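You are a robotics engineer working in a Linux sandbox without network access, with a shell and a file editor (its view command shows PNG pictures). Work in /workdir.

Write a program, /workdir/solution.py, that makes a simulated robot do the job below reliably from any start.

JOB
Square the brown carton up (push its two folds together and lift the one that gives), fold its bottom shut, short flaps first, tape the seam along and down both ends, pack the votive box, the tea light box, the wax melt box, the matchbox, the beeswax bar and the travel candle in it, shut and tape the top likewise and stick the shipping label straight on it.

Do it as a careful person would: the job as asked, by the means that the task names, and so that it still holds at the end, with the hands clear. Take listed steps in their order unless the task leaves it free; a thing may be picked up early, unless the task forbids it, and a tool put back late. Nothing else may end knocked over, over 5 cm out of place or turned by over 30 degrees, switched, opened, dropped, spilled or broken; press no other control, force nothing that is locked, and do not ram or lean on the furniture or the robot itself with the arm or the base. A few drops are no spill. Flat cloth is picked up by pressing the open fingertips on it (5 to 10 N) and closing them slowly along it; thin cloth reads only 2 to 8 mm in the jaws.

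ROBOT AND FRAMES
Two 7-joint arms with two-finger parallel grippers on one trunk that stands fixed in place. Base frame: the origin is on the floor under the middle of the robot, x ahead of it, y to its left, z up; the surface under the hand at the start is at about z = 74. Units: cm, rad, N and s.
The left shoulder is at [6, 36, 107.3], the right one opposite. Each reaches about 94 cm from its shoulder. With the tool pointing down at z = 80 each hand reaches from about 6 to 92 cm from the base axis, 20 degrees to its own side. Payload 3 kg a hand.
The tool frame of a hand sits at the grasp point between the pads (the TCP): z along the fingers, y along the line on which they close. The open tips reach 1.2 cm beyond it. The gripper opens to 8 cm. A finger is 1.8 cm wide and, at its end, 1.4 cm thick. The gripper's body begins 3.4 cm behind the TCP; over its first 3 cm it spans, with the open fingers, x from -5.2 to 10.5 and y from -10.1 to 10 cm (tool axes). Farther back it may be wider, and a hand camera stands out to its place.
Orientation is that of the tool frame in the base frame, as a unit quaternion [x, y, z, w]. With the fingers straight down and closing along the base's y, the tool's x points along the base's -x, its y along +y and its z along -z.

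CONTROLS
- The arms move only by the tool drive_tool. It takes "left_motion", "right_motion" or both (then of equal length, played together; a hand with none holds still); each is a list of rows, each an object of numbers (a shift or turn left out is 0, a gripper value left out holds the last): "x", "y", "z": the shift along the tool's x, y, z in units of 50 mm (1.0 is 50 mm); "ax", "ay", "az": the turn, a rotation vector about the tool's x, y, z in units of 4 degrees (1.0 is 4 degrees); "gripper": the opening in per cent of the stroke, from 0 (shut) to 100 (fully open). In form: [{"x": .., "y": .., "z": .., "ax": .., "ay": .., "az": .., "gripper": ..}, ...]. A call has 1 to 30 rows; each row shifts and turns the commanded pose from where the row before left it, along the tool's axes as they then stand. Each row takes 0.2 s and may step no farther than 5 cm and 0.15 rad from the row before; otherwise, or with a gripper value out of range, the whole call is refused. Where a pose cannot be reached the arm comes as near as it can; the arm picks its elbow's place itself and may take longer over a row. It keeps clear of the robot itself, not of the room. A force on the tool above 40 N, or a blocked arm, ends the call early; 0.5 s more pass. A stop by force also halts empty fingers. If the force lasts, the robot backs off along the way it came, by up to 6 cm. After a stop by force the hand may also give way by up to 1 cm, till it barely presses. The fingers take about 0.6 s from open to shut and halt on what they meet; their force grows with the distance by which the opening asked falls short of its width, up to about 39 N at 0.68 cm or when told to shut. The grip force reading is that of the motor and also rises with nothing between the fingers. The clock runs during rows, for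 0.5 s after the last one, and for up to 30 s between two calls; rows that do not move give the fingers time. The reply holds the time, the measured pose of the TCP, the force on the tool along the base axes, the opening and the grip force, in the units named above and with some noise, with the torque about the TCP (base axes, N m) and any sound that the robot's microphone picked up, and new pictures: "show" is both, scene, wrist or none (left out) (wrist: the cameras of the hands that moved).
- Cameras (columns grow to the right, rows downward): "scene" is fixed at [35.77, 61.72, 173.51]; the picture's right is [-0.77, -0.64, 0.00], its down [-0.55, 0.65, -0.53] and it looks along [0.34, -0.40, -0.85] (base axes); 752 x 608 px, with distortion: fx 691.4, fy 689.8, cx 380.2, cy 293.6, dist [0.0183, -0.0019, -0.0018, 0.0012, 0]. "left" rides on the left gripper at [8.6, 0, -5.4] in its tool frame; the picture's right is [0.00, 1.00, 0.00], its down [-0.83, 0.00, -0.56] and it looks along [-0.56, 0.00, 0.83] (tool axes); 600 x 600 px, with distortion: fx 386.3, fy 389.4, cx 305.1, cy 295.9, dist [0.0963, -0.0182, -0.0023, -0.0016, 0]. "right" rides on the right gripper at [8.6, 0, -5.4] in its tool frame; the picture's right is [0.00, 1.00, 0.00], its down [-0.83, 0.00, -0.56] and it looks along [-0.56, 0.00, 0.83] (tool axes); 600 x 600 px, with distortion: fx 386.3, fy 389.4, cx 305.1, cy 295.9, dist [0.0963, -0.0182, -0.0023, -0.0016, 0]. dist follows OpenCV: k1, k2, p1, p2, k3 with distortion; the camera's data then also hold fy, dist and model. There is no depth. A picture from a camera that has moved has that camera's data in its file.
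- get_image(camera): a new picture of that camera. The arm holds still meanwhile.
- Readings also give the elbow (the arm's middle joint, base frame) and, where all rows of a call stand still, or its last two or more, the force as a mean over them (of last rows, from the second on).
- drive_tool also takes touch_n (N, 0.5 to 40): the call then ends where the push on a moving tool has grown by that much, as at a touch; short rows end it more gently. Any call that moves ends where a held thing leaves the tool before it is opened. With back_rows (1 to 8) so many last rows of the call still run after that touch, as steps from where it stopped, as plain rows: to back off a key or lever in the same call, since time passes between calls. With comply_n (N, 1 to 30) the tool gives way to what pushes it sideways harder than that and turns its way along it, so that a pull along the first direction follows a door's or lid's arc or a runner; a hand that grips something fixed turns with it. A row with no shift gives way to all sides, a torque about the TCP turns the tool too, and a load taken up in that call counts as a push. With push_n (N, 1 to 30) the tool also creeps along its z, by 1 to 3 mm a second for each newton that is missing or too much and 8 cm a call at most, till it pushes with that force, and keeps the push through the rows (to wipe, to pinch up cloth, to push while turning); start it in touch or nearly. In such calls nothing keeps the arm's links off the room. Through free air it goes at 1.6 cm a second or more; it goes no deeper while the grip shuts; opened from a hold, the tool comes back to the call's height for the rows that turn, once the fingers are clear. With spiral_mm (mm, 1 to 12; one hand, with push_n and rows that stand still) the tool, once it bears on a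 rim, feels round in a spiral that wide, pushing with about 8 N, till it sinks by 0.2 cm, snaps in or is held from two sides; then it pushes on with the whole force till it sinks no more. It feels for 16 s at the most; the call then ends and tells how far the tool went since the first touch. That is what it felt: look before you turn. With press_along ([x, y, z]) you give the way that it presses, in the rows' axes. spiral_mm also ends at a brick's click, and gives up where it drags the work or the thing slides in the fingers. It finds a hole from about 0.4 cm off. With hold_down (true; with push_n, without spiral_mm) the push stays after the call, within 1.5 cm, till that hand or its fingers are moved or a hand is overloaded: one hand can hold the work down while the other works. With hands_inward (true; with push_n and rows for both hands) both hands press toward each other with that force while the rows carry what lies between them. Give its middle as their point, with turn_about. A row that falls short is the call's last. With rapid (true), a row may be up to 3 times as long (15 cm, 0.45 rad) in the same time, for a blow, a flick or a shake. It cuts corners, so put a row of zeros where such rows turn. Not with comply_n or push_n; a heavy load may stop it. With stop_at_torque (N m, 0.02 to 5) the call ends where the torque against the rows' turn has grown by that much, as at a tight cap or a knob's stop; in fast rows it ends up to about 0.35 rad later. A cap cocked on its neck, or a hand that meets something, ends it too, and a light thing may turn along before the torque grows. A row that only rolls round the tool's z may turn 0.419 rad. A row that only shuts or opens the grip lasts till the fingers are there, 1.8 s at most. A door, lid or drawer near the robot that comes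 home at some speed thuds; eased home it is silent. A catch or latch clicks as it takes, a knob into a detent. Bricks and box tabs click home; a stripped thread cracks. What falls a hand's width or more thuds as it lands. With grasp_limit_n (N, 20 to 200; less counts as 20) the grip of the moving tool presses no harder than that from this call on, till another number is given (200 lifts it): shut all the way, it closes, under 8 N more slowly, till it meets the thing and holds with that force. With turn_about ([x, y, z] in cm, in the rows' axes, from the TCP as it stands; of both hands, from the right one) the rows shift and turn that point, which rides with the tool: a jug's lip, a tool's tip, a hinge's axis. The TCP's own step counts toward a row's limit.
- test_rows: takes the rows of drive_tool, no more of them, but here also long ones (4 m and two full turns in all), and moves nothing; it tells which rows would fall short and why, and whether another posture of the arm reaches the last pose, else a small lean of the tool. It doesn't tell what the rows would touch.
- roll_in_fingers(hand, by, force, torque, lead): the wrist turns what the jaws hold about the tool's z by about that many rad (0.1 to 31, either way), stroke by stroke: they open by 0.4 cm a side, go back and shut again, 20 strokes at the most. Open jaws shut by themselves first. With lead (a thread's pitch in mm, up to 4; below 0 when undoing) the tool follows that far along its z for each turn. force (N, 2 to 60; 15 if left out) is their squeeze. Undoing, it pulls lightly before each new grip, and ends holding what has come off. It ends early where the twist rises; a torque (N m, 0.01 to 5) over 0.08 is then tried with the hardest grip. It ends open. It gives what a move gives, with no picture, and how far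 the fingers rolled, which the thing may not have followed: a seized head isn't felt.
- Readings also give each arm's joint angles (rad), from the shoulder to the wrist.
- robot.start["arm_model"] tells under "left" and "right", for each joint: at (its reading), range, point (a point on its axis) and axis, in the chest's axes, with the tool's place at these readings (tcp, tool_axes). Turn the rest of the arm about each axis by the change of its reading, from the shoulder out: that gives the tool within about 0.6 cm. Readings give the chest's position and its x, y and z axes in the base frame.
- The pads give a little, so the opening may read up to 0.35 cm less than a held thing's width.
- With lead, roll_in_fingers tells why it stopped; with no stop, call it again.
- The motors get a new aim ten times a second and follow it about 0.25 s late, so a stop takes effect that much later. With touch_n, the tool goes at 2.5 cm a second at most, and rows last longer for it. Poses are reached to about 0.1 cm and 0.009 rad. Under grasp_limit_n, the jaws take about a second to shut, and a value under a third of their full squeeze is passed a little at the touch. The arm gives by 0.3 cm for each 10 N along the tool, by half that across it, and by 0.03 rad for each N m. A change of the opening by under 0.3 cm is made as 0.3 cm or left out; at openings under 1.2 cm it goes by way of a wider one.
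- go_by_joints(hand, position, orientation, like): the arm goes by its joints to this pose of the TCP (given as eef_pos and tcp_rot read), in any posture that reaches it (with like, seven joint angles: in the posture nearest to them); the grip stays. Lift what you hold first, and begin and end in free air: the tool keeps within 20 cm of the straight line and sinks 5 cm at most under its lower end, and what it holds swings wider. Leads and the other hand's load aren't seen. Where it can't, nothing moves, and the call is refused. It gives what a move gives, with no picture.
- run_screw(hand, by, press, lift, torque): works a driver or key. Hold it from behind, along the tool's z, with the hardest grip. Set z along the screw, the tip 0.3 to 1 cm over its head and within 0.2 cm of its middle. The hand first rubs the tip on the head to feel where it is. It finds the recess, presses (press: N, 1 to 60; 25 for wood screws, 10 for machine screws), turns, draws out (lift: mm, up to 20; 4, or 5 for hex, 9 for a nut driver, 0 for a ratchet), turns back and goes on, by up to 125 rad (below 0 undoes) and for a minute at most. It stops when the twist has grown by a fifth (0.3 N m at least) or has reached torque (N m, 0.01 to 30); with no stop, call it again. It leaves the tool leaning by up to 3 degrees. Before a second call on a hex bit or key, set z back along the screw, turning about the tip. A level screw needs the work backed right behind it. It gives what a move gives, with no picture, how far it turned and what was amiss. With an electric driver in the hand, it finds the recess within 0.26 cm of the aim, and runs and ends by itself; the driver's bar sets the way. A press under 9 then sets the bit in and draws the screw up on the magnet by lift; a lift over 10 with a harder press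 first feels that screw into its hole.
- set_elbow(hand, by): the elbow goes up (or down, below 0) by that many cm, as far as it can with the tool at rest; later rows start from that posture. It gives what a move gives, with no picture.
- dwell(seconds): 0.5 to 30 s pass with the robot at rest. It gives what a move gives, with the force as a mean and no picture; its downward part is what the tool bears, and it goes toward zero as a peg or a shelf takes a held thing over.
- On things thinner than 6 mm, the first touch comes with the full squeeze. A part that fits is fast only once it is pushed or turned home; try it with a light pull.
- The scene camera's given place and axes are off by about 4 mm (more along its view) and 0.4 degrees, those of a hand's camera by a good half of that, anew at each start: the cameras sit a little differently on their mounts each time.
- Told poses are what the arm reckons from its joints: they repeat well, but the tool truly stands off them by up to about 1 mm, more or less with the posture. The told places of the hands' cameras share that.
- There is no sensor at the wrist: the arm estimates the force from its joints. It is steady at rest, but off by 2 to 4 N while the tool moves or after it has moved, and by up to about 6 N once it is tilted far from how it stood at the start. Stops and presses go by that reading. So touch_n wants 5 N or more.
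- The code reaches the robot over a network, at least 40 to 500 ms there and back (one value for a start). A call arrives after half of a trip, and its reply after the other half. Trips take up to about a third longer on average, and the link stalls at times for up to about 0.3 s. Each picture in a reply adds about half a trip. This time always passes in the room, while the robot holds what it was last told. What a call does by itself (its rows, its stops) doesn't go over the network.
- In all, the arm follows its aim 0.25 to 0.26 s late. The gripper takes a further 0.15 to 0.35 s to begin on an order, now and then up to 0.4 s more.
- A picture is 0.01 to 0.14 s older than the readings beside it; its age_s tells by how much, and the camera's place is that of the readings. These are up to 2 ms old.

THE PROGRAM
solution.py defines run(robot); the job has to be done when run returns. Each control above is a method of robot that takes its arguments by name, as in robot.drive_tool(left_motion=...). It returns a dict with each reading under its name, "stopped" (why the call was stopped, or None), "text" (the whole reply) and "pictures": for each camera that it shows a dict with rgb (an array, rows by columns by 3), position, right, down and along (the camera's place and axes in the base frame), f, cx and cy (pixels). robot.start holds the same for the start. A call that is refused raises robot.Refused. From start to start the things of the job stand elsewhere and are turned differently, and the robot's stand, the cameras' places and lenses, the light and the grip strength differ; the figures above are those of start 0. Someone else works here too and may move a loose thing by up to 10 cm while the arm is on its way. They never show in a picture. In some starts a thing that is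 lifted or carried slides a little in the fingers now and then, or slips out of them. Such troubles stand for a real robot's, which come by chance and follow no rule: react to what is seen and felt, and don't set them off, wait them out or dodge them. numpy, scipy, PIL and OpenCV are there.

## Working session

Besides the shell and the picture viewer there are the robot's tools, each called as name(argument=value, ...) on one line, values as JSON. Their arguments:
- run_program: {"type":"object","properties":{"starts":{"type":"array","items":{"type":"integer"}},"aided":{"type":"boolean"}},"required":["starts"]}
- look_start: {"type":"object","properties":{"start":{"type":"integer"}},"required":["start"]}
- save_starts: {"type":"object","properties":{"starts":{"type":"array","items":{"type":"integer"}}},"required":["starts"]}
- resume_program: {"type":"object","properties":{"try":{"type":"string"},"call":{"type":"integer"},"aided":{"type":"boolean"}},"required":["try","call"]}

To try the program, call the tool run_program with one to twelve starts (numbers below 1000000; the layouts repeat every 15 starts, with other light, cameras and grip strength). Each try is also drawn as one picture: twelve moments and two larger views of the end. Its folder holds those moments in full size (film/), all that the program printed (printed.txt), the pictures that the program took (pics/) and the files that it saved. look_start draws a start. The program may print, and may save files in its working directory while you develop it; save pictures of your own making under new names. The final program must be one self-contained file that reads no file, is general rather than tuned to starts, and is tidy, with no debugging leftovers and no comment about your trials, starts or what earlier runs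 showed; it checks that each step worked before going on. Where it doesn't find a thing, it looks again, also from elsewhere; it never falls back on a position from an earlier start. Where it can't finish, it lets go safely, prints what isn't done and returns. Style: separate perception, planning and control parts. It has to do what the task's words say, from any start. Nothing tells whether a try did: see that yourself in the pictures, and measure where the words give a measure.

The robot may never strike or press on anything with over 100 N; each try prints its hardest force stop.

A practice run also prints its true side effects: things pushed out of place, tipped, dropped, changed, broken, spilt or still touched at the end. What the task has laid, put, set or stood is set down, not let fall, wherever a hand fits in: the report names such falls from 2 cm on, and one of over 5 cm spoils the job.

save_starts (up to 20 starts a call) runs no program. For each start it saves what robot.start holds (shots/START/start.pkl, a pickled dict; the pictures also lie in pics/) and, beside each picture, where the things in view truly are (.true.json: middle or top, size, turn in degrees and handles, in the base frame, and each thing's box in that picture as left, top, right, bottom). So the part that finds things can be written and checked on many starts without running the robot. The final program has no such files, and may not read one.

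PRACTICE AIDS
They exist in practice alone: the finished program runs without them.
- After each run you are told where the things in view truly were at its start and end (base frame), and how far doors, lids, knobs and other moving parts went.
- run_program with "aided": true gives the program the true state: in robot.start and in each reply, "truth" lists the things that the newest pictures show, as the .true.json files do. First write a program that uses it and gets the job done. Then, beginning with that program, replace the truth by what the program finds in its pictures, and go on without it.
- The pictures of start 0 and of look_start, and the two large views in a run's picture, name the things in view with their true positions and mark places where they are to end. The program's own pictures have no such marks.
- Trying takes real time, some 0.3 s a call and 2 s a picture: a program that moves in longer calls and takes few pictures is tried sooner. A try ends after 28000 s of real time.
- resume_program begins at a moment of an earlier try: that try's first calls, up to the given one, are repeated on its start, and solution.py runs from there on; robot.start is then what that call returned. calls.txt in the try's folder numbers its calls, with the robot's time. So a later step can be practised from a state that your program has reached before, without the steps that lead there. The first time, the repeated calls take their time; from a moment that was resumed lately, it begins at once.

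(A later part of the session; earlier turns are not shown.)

View /workdir/dev/m.png

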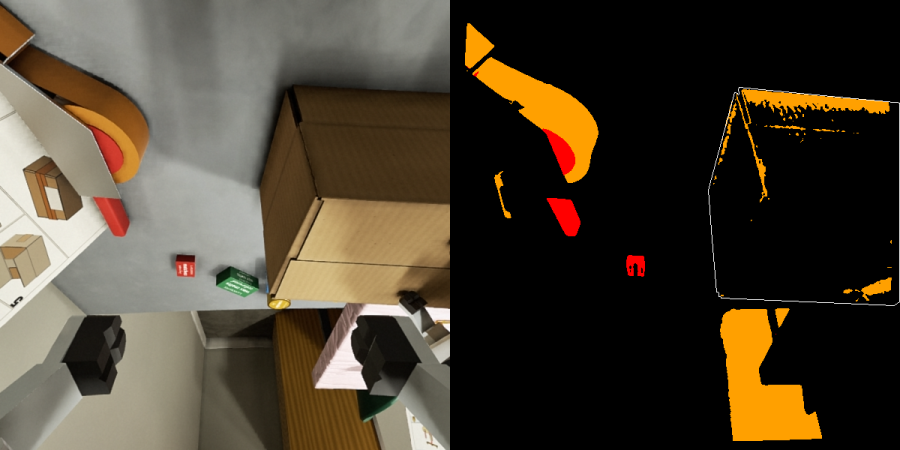

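```bash
cd /workdir; ls; ls dev; wc -l dev/a_core.py dev/b_see.py dev/c_plan.py dev/d_control.py dev/e_job.py dev/dbg2.py; ls runs | tail -20
```

```text
dev
pics
runs
shots
solution.py
start0
__pycache__
a.png
a_core.py
b.png
b_see.py
build.py
c_plan.py
clear.py
core.py
d_control.py
dbg.py
dbg2.py
dl
e_job.py
ed.py
final_v1.py
kin.py
last.py
layouts.py
lg
lib.py
m.png
m2.png
mock.py
mock_extra.py
mont.py
moves.py
rp
stats.py
steps.py
steps_old.py
steps_v2.py
sum.py
t.py
tplan.py
tsee.py
tv.py
x_drop.py
x_roller.py
   267 dev/a_core.py
   332 dev/b_see.py
   395 dev/c_plan.py
   621 dev/d_control.py
   494 dev/e_job.py
    70 dev/dbg2.py
  2179 total
066_start19
066_start20
066_start21
066_start22
067_start1
068_start18
068_start20
068_start21
069_start18
070_start18
071_start23
071_start24
071_start25
071_start26
072_start42
073_start1
074_start1
075_start24
076_start24
077_start24
```

```bash
cd /workdir/dev; cat a_core.py; cat build.py
```

```text
"""Set up, pack, tape and label a folding carton with two arms.

The file has five parts: geometry, perception, planning, control, and the job that ties them together.
Lengths are in cm, angles in degrees, forces in N.
"""
import contextlib
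import math

import cv2
import numpy as np
from scipy.ndimage import map_coordinates
from scipy.optimize import least_squares
from scipy.spatial import cKDTree
from scipy.spatial.transform import Rotation

# ======================================================================================================================
# Geometry
# ======================================================================================================================

X, Y, Z = np.eye(3)
LEFT, RIGHT = HANDS = "left", "right"
SIDE = {LEFT: 1, RIGHT: -1}
SHOULDER = {LEFT: np.array([6.0, 36.0, 107.3]), RIGHT: np.array([6.0, -36.0, 107.3])}
TABLE, TABLE_EDGE = 74.0, 53.0
TIP = 1.2


class Failed(Exception):
    """A step of the job could not be done."""


class Stopped(Failed):
    """A move ended early."""


def unit(v):
    v = np.asarray(v, float)
    return v / np.linalg.norm(v)


def rot(axis, degrees):
    return Rotation.from_rotvec(unit(axis) * math.radians(degrees)).as_matrix()


def sin(degrees):
    return math.sin(math.radians(degrees))


def cos(degrees):
    return math.cos(math.radians(degrees))


def heading(degrees):
    return np.array([cos(degrees), sin(degrees), 0.0])


def bearing(v):
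    return math.degrees(math.atan2(v[1], v[0]))


def wrap(degrees, period=360.0):
    return (degrees + period / 2) % period - period / 2


def ramp(value, start, end):
    return float(np.clip((value - start) / (end - start), 0, 1))


def sweep(start, end, step):
    """Values after `start` up to `end`, no more than `step` apart."""
    return np.linspace(start, end, max(math.ceil(abs(end - start) / step), 1) + 1)[1:]


def tool_axes(fingers, camera):
    """Tool frame with the fingers along one vector and the camera toward another."""
    z = unit(fingers)
    x = unit(camera - z * (z @ camera))
    return np.column_stack([x, np.cross(z, x), z])


def turn_between(a, b):
    return math.degrees(Rotation.from_matrix(a.T @ b).magnitude())


DOWN = tool_axes(-Z, -X)


class Pose:
    """A place p and an orientation R, optionally with a jaw opening."""

    def __init__(self, p, R, jaw=None):
        self.p, self.R, self.jaw = np.asarray(p, float), R, jaw

    @staticmethod
    def level(x, y, z, yaw):
        return Pose([x, y, z], rot(Z, yaw))

    @staticmethod
    def placing(local, point, R, jaw=None):
        """The pose that has orientation R and puts its own point `local` at `point`."""
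        return Pose(np.asarray(point, float) - R @ np.asarray(local, float), R, jaw)

    @property
    def yaw(self):
        return bearing(self.R[:, 0])

    def at(self, *local):
        return self.p + self.R @ np.array(local, float)

    def carry(self, points):
        return self.p + points @ self.R.T

    def local(self, points):
        return (np.asarray(points, float) - self.p) @ self.R

    def shifted(self, by):
        return Pose(self.p + by, self.R, self.jaw)

    def backed(self, distance):
        return self.shifted(-distance * self.R[:, 2])

    def at_height(self, z):
        return Pose([*self.p[:2], z], self.R, self.jaw)

    def turned(self, axis, degrees, about):
        Q = rot(axis, degrees)
        return Pose(about + Q @ (self.p - about), Q @ self.R, self.jaw)

    def opened(self, jaw):
        return Pose(self.p, self.R, jaw)

    def apart(self, other, lever=10.0):
        """How far a point `lever` from the origin may lie from its place under the other pose."""
        return np.linalg.norm(self.p - other.p) + lever * math.radians(turn_between(self.R, other.R))

    def __mul__(self, other):
        return Pose(self.p + self.R @ other.p, self.R @ other.R, other.jaw)

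    def inverse(self):
        return Pose(-self.p @ self.R, self.R.T)


def between(a, b, share):
    spin = Rotation.from_matrix(a.R.T @ b.R).as_rotvec()
    return Pose(a.p + (b.p - a.p) * share, a.R @ Rotation.from_rotvec(spin * share).as_matrix(), b.jaw)


def box(low, high):
    return np.array([[x, y, z] for x in (low[0], high[0]) for y in (low[1], high[1]) for z in (low[2], high[2])], float)


def drum(x, y, radius, low, high):
    return np.array([[x + radius * cos(a), y + radius * sin(a), z] for a in range(0, 360, 15) for z in (low, high)])


def cloud(parts):
    """Points about a centimetre apart all over the parts, which are boxes or drums."""
    points = [np.zeros((0, 3))]
    for part in parts:
        if len(part) == 8:
            edges = part[[4, 2, 1]] - part[0]
            shares = [np.linspace(0, 1, round(np.linalg.norm(edge)) + 1) for edge in edges]
            points.append(part[0] + np.stack(np.meshgrid(*shares), -1).reshape(-1, 3) @ edges)
        else:
            low, high = part[::2], part[1::2]
            points += [low + share * (high - low) for share in np.linspace(0, 1, 5)]
            points += [high + share * (high.mean(axis=0) - high) for share in (0.25, 0.5, 0.75)]
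    return np.vstack(points)


def hand_boxes(jaw):
    """Lower and upper corners of the gripper's parts in the tool frame: body, motor, camera and fingers."""
    half = jaw / 2
    fingers = np.array([[-0.9, half, -2.4, 0.9, half + 1.4, TIP], [-1.05, half, -3.4, 1.05, half + 2.6, -1.6]])
    return np.vstack([[[-2.9, -10.2, -11, 2.9, 10.2, -3.4], [-5.2, -1.5, -8.2, -2.5, 1.5, -4.5], [7.6, -1.4, -8.4, 11.1, 1.4, -5.1]],
                      fingers, fingers[:, [0, 4, 2, 3, 1, 5]] * [1, -1, 1, 1, -1, 1]]).reshape(-1, 2, 3)


# The carton: inner lengths of its walls, width of its flaps, thickness of its card.
LONG, SHORT, DEPTH, FLAP, CARD = 22.0, 16.0, 10.2, 8.0, 0.35
FAR_FLAP, LEFT_FLAP, NEAR_FLAP, RIGHT_FLAP = range(4)


def tube_parts(skew, upper, lower):
    """Walls and flaps of the carton around its middle, x along the long walls and z along the tube.

    `skew` is the angle between its walls; `upper` and `lower` are the angles of the flaps, 0 open and 90 shut.
    """
    long, short = LONG / 2 * X, SHORT / 2 * heading(skew)
    corners, parts = box((-1, 0, 0), (1, 1, CARD)), []
    for k, (middle, half) in enumerate(((long, short), (short, -long), (-long, -short), (-short, long))):
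        inward, crease = np.cross(Z, unit(half)), DEPTH / 2 - (0.4 if k in (FAR_FLAP, NEAR_FLAP) else 0)
        parts.append(middle - crease * Z + corners @ [half, 2 * crease * Z, -inward])
        for up, angle in ((Z, upper[k]), (-Z, lower[k])):
            along, normal = cos(angle) * up + sin(angle) * inward, sin(angle) * up - cos(angle) * inward
            parts.append(middle + crease * up + corners @ [half - 0.15 * unit(half), FLAP * along, normal])
    return parts


class LyingCarton:
    """The tube on its front wall: `hinge` is the middle of that wall's right crease, `axis` runs from bottom to top."""

    def __init__(self, x, y, yaw, skew):
        self.values, self.skew = [x, y, yaw, skew], skew
        self.hinge, self.axis, self.across = np.array([x, y, TABLE + CARD]), heading(yaw), heading(yaw + 90)

    def fold(self, skew):
        return self.hinge + SHORT * (sin(skew) * Z - cos(skew) * self.across)

    def shifted(self, by, skew=None):
        return LyingCarton(*(self.hinge + by)[:2], self.values[2], self.skew if skew is None else skew)

    @property
    def middle(self):
        return (self.hinge + self.fold(self.skew) + LONG * self.across) / 2

    def parts(self):
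        frame = Pose(self.middle, np.column_stack([-self.across, Z, -self.axis]))
        return [frame.carry(part) for part in tube_parts(self.skew, [0] * 4, [0] * 4)]


class StandingCarton:
    """The tube on end, either on its open top flaps or on its shut bottom; x runs along the seam, away from the robot."""

    def __init__(self, upright, x, y, yaw, skew, *flaps):
        self.upright, self.values, self.skew, self.flaps = upright, [x, y, yaw, skew, *flaps], skew, np.array(flaps)
        self.rim = Pose.level(x, y, TABLE + DEPTH + (0 if upright else FLAP), yaw)
        self.top, self.floor = self.rim.shifted(CARD * Z), self.rim.at_height(TABLE + 0.4)

    def with_flaps(self, short, long):
        return StandingCarton(self.upright, *self.values[:4], short, long, short, long)

    def parts(self):
        frame = self.rim.shifted(-DEPTH / 2 * Z)
        return [frame.carry(part) for part in tube_parts(self.skew, self.flaps, [90 * self.upright] * 4)]


TEA, VOTIVE, CANDLE = "tea light box", "votive box", "travel candle"
WAX, MATCHES, BEESWAX = "wax melt box", "matchbox", "beeswax bar"
SIZE = {TEA: (8.2, 4.2, 3.4), VOTIVE: (4.8, 4.8, 4.2), CANDLE: (5.5, 5.5, 3.7),
        WAX: (8.5, 5.0, 2.8), MATCHES: (5.8, 3.8, 1.8), BEESWAX: (6.6, 3.0, 2.2)}


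def good_shape(name):
    """A good in its own frame: origin under its middle, x along it."""
    length, width, height = SIZE[name]
    if name == CANDLE:
        return drum(0, 0, width / 2, 0, height)
    return box((-length / 2, -width / 2, 0), (length / 2, width / 2, height))


# The tape gun lies on its side; its x runs from the handle to the roller.
GUN_LEVEL, ROLLER, ROLLER_RADIUS = TABLE + 2.9, np.array([14.2, -5.1, 0.0]), 1.15
GUN_HANDLE, GUN_ROLL = box((-15.3, -2.8, -1.6), (-2.3, -0.6, 1.6)), drum(3.8, 0.9, 5.3, -2.4, 2.4)
GUN_PARTS = [GUN_HANDLE, GUN_ROLL, box((8, -6.3, -2.9), (15.4, -1.5, 2.9))]
GUN_GRASP = Pose(np.array([-4.2, -1.7, 1.3]) - ROLLER, DOWN)


def gun_grip(seat):
    """The hand in the frame of the roller, off its proper grasp by a shift and a turn about the line between the pads."""
    return Pose(GUN_GRASP.p + seat[:3], rot(Y, seat[3]) @ GUN_GRASP.R)


# The label lies on its feeder; its x runs from the free end to the feeder.
LABEL_LEVEL, LABEL_LENGTH, LABEL_WIDTH = TABLE + 7.5, 11.4, 7.6
LABEL = box((-LABEL_LENGTH / 2, -LABEL_WIDTH / 2, -0.02), (LABEL_LENGTH / 2, LABEL_WIDTH / 2, 0))
FEEDER = box((-3.3, -6, -7.5), (8.5, 6, 0))
"""build.py [final] [key=value ...] -> /workdir/solution.py"""
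import sys,re,os
os.chdir('/workdir/dev'); final='final' in sys.argv; out=[]
for f in ['a_core','b_see','c_plan']+([] if final else ['dbg2'])+['d_control','e_job']:
    L=[l for l in open(f+'.py').read().split('\n') if not (l.endswith('#D') and (final or l.startswith('from ')))]
    out.append('\n'.join(L).strip('\n'))
s='\n\n\n'.join(out)+'\n'
if not final: s+=''.join(f"DBG[{a.split('=')[0]!r}] = {a.split('=',1)[1]}\n" for a in sys.argv[1:])
open('/workdir/solution.py','w').write(s); compile(s,'solution','exec'); print(len(s.split('\n')),'lines')
```

```bash
cd /workdir/dev; cat b_see.py
```

```text
from a_core import *  #D


# ======================================================================================================================
# Perception: colour masks from the hand cameras, and silhouettes of the models fitted to them
# ======================================================================================================================

# Range of hue and least saturation, once the table has been balanced to grey.
COLOUR = {TEA: (195, 228, 0.2), VOTIVE: (250, 295, 0.17), WAX: (100, 160, 0.17), MATCHES: (-18, 16, 0.3),
          BEESWAX: (34, 58, 0.55), CANDLE: (34, 58, 0.55), "card": (20, 46, 0.3), "tape": (16, 38, 0.67),
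          "red": (-18, 16, 0.5), "handle": (-18, 9, 0.5)}


def reported_pose(reply, hand):
    return Pose(reply[hand + "_eef_pos"], Rotation.from_quat(reply[hand + "_tcp_rot"]).as_matrix())


def grown(mask, pixels):
    """The mask dilated by so many pixels, or eroded where that is below zero."""
    kernel = cv2.getStructuringElement(cv2.MORPH_ELLIPSE, (2 * abs(pixels) + 1,) * 2)
    return (cv2.dilate if pixels > 0 else cv2.erode)(mask.astype(np.uint8), kernel) > 0


def blobs(mask, least=60):
    """Convex outlines of the mask's connected parts, largest first."""
    contours = cv2.findContours(mask.astype(np.uint8), cv2.RETR_EXTERNAL, cv2.CHAIN_APPROX_SIMPLE)[0]
    return [cv2.convexHull(c) for c in sorted(contours, key=cv2.contourArea, reverse=True) if cv2.contourArea(c) > least]


class View:
    """One picture of a hand camera, undistorted and balanced against the table's colour `white`."""

    def __init__(self, reply, hand, white=None):
        picture = reply["pictures"][hand]
        self.lens = np.array([[picture["f"], 0, picture["cx"]], [0, picture.get("fy", picture["f"]), picture["cy"]], [0, 0, 1]])
        self.camera = Pose(picture["position"], np.column_stack([picture[axis] for axis in ("right", "down", "along")]))
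        rgb = cv2.undistort(np.ascontiguousarray(picture["rgb"]), self.lens, np.array(picture.get("dist", [0] * 5), float))
        rgb = cv2.GaussianBlur(rgb.astype(np.float32), (0, 0), 1.0)
        self.shape = rgb.shape[:2]
        self.pixels = np.dstack(np.meshgrid(np.arange(self.shape[1]), np.arange(self.shape[0])))
        self.ground = self.on_level(self.pixels, TABLE)
        frame = np.pad(np.zeros(np.subtract(self.shape, 8), bool), 4, constant_values=True)
        self.hidden = frame | grown(self.draw([part for h in HANDS for part in self._robot_parts(reply, h, h == hand)]), 7)
        self.white = self._table_colour(rgb) if white is None else white
        self.rgb = (rgb / self.white).astype(np.float32)
        hue, self.saturation, self.value = cv2.split(cv2.cvtColor(self.rgb, cv2.COLOR_RGB2HSV))
        self.hue = (hue + 40) % 360 - 40

    @staticmethod
    def _robot_parts(reply, hand, own):
        pose, boxes = reported_pose(reply, hand), hand_boxes(reply[hand + "_gripper_width"])
        if own:
            return [pose.carry(box(*corners)) for corners in boxes[3:]]
        link = box((-7, -7, -7), (7, 7, 7))
        forearm = np.vstack([pose.at(0, 0, -21) + link, reply[hand + "_elbow"] + link])
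        return [pose.carry(box(*corners)) for corners in (*boxes, ((-5, -5, -26), (5, 5, -11)))] + [forearm]

    def _table_colour(self, rgb):
        greyish = rgb.min(axis=2) > 0.7 * rgb.max(axis=2)
        return np.median(rgb[self.over_table(TABLE) & greyish & ~self.hidden], axis=0)

    def project(self, points):
        local = self.camera.local(points)
        depth = np.maximum(local[:, 2], 1.0)
        return local[:, :2] / depth[:, None] * self.lens.diagonal()[:2] + self.lens[:2, 2], depth

    def on_level(self, pixels, z):
        """Where the rays through the pixels meet a level plane."""
        plane = (np.asarray(pixels, float) - self.lens[:2, 2]) / self.lens.diagonal()[:2]
        rays = plane @ self.camera.R[:, :2].T + self.camera.R[:, 2]
        return self.camera.p + rays * (z - self.camera.p[2]) / np.minimum(rays[..., 2:], -0.02)

    def over_table(self, z):
        """The pixels that show the working part of the table, for things of about that height."""
        x, y = np.moveaxis(self.on_level(self.pixels, z)[..., :2], -1, 0)
        return (self.ground[..., 0] > TABLE_EDGE - 3) & (x < 98) & (y > -62) & (y < 78)

    def fill(self, outlines):
        mask = np.zeros(self.shape, np.uint8)
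        for outline in outlines:
            cv2.fillConvexPoly(mask, cv2.convexHull(np.round(outline).astype(np.int32)), 1)
        return mask > 0

    def draw(self, parts):
        return self.fill([self.project(part)[0] for part in parts if self.camera.local(part)[:, 2].max() > 1])

    def colour(self, name):
        low, high, saturation = COLOUR[name]
        return (self.hue > low) & (self.hue < high) & (self.saturation > saturation) & (self.value > 0.06)

    def middle(self, mask, z):
        return self.on_level(self.pixels[mask].mean(axis=0), z)


class Sighting:
    """The mask of a thing in a view, with each pixel's signed distance from the mask's edge."""

    def __init__(self, view, mask, hidden=False):
        self.view, self.mask, self.hidden = view, mask, view.hidden | hidden
        outside, inside = (cv2.distanceTransform(m.astype(np.uint8), cv2.DIST_L2, 5) for m in (~mask, mask))
        self.field = cv2.GaussianBlur(np.clip(outside - inside + mask - 0.5, -150, 150).astype(np.float32), (0, 0), 1.0)

    def outline(self, parts):
        """Visible points of the parts' silhouette, as weights on their corners."""
        corners = self.view.project(np.vstack(parts))[0]
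        weights, first = [], 0
        for part in parts:
            hull = first + cv2.convexHull(corners[first:first + len(part)].astype(np.float32), returnPoints=False).ravel()
            for a, b in zip(hull, np.roll(hull, 1)):
                count = min(int(np.linalg.norm(corners[a] - corners[b]) / 7 + 0.7), 200)
                shares = (np.arange(count) + 0.5) / max(count, 1)
                weights.append(np.zeros((count, len(corners))))
                weights[-1][:, a], weights[-1][:, b] = shares, 1 - shares
            first += len(part)
        weights = np.vstack(weights)
        unseen = self.hidden | grown(self.view.draw(parts), -2)
        column, row = np.clip(np.round(weights @ corners), 0, np.subtract(self.view.shape[::-1], 1)).astype(int).T
        return weights[~unseen[row, column]]

    def overlap(self, parts):
        """How well a single part covers the mask, from 0 to 1; lower where much of it is out of sight."""
        drawn, seen = self.view.draw(parts), ~self.hidden
        whole = cv2.contourArea(cv2.convexHull(self.view.project(parts[0])[0].astype(np.float32))) + 1
        return (drawn & self.mask & seen).sum() / (((drawn | self.mask) & seen).sum() + 1) * min((drawn & seen).sum() / whole / 0.7, 1)

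    def misses(self, parts, outline):
        """How far outside the mask each point of the outline lies, in cm."""
        corners, depth = self.view.project(np.vstack(parts))
        pixels = map_coordinates(self.field, (outline @ corners).T[::-1], output=float, order=1, mode="nearest")
        return pixels * (outline @ depth) / self.view.lens[0, 0]


def fit(model, guess, spread, sightings, scales=(2.5, 1.0, 0.4, 0.15)):
    """The values near `guess` for which the silhouette of model(values) fits best, and the share of it that fits."""
    guess, spread = np.array(guess, float), np.array(spread, float)
    values = guess

    def misses(trial):
        parts = model(trial)
        return np.concatenate([sighting.misses(parts, outline) for sighting, outline in zip(sightings, outlines)])

    def residuals(change):
        miss = misses(guess + change * spread)
        return scale * np.r_[np.sign(miss) * np.sqrt(np.log1p((miss / scale) ** 2)), 1.5 * change]

    for scale in scales:
        outlines = [sighting.outline(model(values)) for sighting in sightings]
        if sum(map(len, outlines)) < 12:
            return guess, 0.0
        values = guess + spread * least_squares(residuals, (values - guess) / spread, max_nfev=12, ftol=1e-4).x
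    return values, float(np.mean(np.abs(misses(values)) < 0.35))


def best_fit(model, guesses, spread, sightings, enough=0.85):
    """Fit from one guess after the other, until one fits well enough."""
    best = guesses[0], 0.0
    for guess in guesses:
        best = max(best, fit(model, guess, spread, sightings), key=lambda result: result[1])
        if best[1] > enough:
            break
    return best


def find_table_end(view):
    """The y at which the table ends on the left: the first sharp line that runs away from the robot, or the view's end."""
    ys = np.arange(48, 86, 0.5)
    points = np.array([[x, y, TABLE] for y in ys for x in range(55, 92)])
    column, row = np.clip(np.round(view.project(points)[0]), 0, np.subtract(view.shape[::-1], 1)).astype(int).T
    colours = np.log(view.rgb[row, column] + 0.05).reshape(len(ys), -1, 3)
    seen = ~view.hidden[row, column].reshape(len(ys), -1)
    for k in range(len(ys) - 3):
        steps = np.abs(colours[k + 3] - colours[k]).max(axis=1)[seen[k] & seen[k + 3]]
        if len(steps) < 12 or np.percentile(steps, 30) > 0.1:
            return ys[k + 2]
    return ys[-1]


def card_sighting(view, covers):
    """Card and the tape on it. The floor has about the same colour, so outlines against it are left out, as against `covers`."""
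    mask = grown(grown(view.colour("card"), -1), 3)
    return Sighting(view, grown(mask, -2), (view.ground[..., 0] < TABLE_EDGE) | grown(view.draw(covers), 4))


def nearby(values):
    """A guess, and others around it for a thing that may have been moved."""
    offsets = [(0, 0, 0)] + [(7 * cos(a), 7 * sin(a), 0) for a in range(0, 360, 60)] + [(0, 0, -20), (0, 0, 20)]
    return [np.r_[np.add(values[:3], offset), values[3:]] for offset in offsets]


def find_flat_carton(view):
    """A first guess of the flat carton from the largest patch of plain card."""
    x, y, _ = np.moveaxis(view.ground, -1, 0)
    plain = view.colour("card") & ~view.colour("tape") & (x > TABLE_EDGE) & (np.abs(y) < 55) & view.over_table(TABLE)
    patches = blobs(grown(grown(grown(grown(plain, -1), 4), -8), 5), 5000)
    if not patches:
        return None
    (x, y), (width, height), angle = cv2.minAreaRect(view.on_level(patches[0][:, 0], TABLE + 1)[:, :2].astype(np.float32))
    yaw = wrap(angle + (90 if width > height else 0), 180)
    return LyingCarton(*(np.array([x, y]) - (LONG - SHORT) / 2 * heading(yaw + 90)[:2]), yaw, 2)


def fit_lying_carton(views, guess, covers=(), flat=False):
    sightings = [card_sighting(view, covers) for view in views]
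    guesses = nearby(guess.values)
    guesses[1:1] = [[*guess.values[:3], skew] for skew in (() if flat else (2, 25, 50, 85))]
    values, quality = best_fit(lambda v: LyingCarton(*v).parts(), guesses, [6, 6, 15, 0.1 if flat else 20], sightings, 0.72)
    return LyingCarton(*values), quality


def fit_standing_carton(views, guess, covers=()):
    sightings = [card_sighting(view, covers) for view in views]
    guesses = nearby(guess.values)
    guesses[1:1] = [guess.with_flaps(*flaps).values for flaps in ((0, 0), (78, 0), (78, 40), (90, 90), (78, -58), (0, -58))]
    values, quality = best_fit(lambda v: StandingCarton(guess.upright, *v).parts(), guesses, [6, 6, 15, 4, 12, 12, 12, 12], sightings, 0.7)
    return StandingCarton(guess.upright, *values), quality


def agreement(views, parts, covers):
    """The share of the parts' visible outline that lies on an edge of card; 1 where too little of it shows to tell."""
    sightings = [card_sighting(view, covers) for view in views]
    misses = np.concatenate([sighting.misses(parts, sighting.outline(parts)) for sighting in sightings])
    return float(np.mean(np.abs(misses) < 0.9)) if len(misses) > 25 else 1.0


def seam_taped(views, top):
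    """Whether the seam shows the colour of tape from end to end, and the card beside it does not."""
    def share(view, x, y):
        patch = view.draw([top.carry(box((x - 2, y - 1, 0), (x + 2, y + 1, 0)))]) & ~view.hidden
        return (view.colour("tape") & patch).sum() / max(patch.sum(), 1)

    return any(all(share(view, x, 0) - share(view, x, 5.5) > 0.5 for x in (-8, -4, 0, 4, 8)) for view in views)


def good_masks(view, name, hidden):
    """Patches of a good's colour, with the print and the glare on them filled in."""
    low, high = COLOUR[name][:2]
    strong = grown(grown(view.colour(name), -1), 1) & ~view.hidden & ~hidden
    pale = (view.hue > low - 8) & (view.hue < high + 8) & (view.saturation > 0.1) & (view.saturation < 0.35) & (view.value > 1.15)
    for outline in blobs(grown(grown(strong | pale | (view.saturation < 0.12) & (view.value > 1.55), 2), -2)):
        mask = view.fill([outline])
        if (mask & strong).sum() > 0.15 * mask.sum():
            yield mask


def fit_good(view, name, level=TABLE, covers=()):
    """Every place in the view where the good fits, as (pose, quality), the best first; `covers` may hide it."""
    shape, hidden, found = good_shape(name), view.draw(covers), []

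    def model(values):
        return [Pose.level(*values[:2], level, values[2]).carry(shape)]

    for mask in good_masks(view, name, hidden):
        x, y, _ = view.middle(mask, level + SIZE[name][2] / 2)
        if not (48 < x < 100 and -62 < y < 80 and 0.3 < mask.sum() / (view.draw(model([x, y, 0])).sum() + 1) < 2):
            continue
        sighting = Sighting(view, mask, hidden)
        for yaw in {CANDLE: [0], VOTIVE: [0, 45]}.get(name, [0, 60, 120]):
            values, share = fit(model, [x, y, yaw], [3, 3, 90], [sighting], (1.0, 0.5, 0.25, 0.12))
            found.append((Pose.level(*values[:2], level, values[2]), sighting.overlap(model(values)) * (1 + share) / 2))
    return sorted(found, key=lambda place: -place[1])


def find_goods(view, names, covers=()):
    """The goods that stand on the table in this view. Two of them share a colour, so each patch goes to the better fit."""
    places = [(quality, name, pose) for name in names for pose, quality in fit_good(view, name, covers=covers) if quality > 0.62]
    found = {}
    for _, name, pose in sorted(places, key=lambda place: -place[0]):
        if name not in found and all(np.linalg.norm(pose.p - other.p) > 2.8 for other in found.values()):
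            found[name] = pose
    return found


def fit_gun(view, guess=None, covers=()):
    """The gun as it lies on its side, and the quality of the fit, which is low unless its handle shows."""
    guesses = [] if guess is None else [[*guess.p[:2], guess.yaw]]
    reds = [view.middle(view.fill([outline]), GUN_LEVEL + 2) for outline in blobs(view.colour("red") & view.over_table(GUN_LEVEL), 300)[:4]]
    for hub, handle in ((a, b) for a in reds for b in reds if 7 < np.linalg.norm(a - b) < 16):
        yaw = bearing(hub - handle) - 11
        guesses.append([*(hub - rot(Z, yaw) @ GUN_ROLL.mean(axis=0))[:2], yaw])

    def model(values):
        return [Pose.level(*values[:2], GUN_LEVEL, values[2]).carry(part) for part in (GUN_HANDLE, GUN_ROLL)]

    cover = grown(view.draw(covers), 3)
    sighting = Sighting(view, grown(grown(view.colour("red") | view.colour("tape") & ~cover, 2), -2), cover)
    best = None, 0.0
    for start in guesses:
        values, share = fit(model, start, [5, 5, 20], [sighting])
        handle = view.draw(model(values)[:1])
        shown = (handle & view.colour("red")).sum() / (handle.sum() + 1)
        best = max(best, (Pose.level(*values[:2], GUN_LEVEL, values[2]), share * min(shown / 0.4, 1)), key=lambda result: result[1])
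        if best[1] > 0.75:
            break
    return best


def fit_gun_seat(view, hand, first=None):
    """How the gun sits between the pads, as for gun_grip. Once that is known from a `first` view, it can only slide and turn."""
    def model(values):
        # The handle's edges are rounded: from this near, its outline is that of a lower box.
        return [(hand * gun_grip(values).inverse()).carry(GUN_HANDLE * [1, 1, 0.4] - ROLLER)]

    red, scales = Sighting(view, grown(grown(view.colour("handle"), -2), 2)), (0.5, 0.2, 0.08, 0.03)
    if first is None:
        return fit(model, np.zeros(4), [0.1, 0.3, 1, 10], [red], scales)[0]
    fits = [fit(model, first + [slide, 0, 0, turn], [3, 0.1, 0.03, 10], [red], scales)[0] for slide, turn in ((0, 0), (-3, 0), (-6, 0), (0, 15), (0, -15))]
    return min(fits, key=lambda values: ((view.draw(model(values)) ^ red.mask) & ~view.hidden).sum())


def fit_label(view, level=LABEL_LEVEL):
    """The label, as the patch of its size that is much whiter than what lies around it."""
    best, whiteness = (None, 0.0), view.value * (1 - view.saturation)

    def model(values):
        return [Pose.level(*values[:2], level, values[2]).carry(LABEL)]

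    for brightness in (1.35, 1.2, 1.1, 1.55, 0.95):
        bright = (view.value > brightness) & (view.saturation < 0.22) & view.over_table(level) & ~view.hidden
        for outline in blobs(grown(grown(grown(grown(bright, -1), 1), 6), -6), 1500)[:4]:
            mask = view.fill([outline])
            x, y, _ = view.middle(mask, level)
            size = mask.sum() / (view.draw(model([x, y, 0])).sum() + 1)
            if not 0.6 < size < 1.4 or np.median(whiteness[grown(mask, 8) & ~grown(mask, 3)]) > 0.65 * np.median(whiteness[mask]):
                continue
            sighting = Sighting(view, mask)
            for yaw in (-30, 30):
                values, share = fit(model, [x, y, yaw], [3, 3, 60], [sighting], (1.0, 0.5, 0.25, 0.12))
                label = Pose.level(*values[:2], level, wrap(values[2], 180))
                best = max(best, (label, share * sighting.overlap(model(values))), key=lambda result: result[1])
        if best[1] > 0.85:
            break
    return best
```

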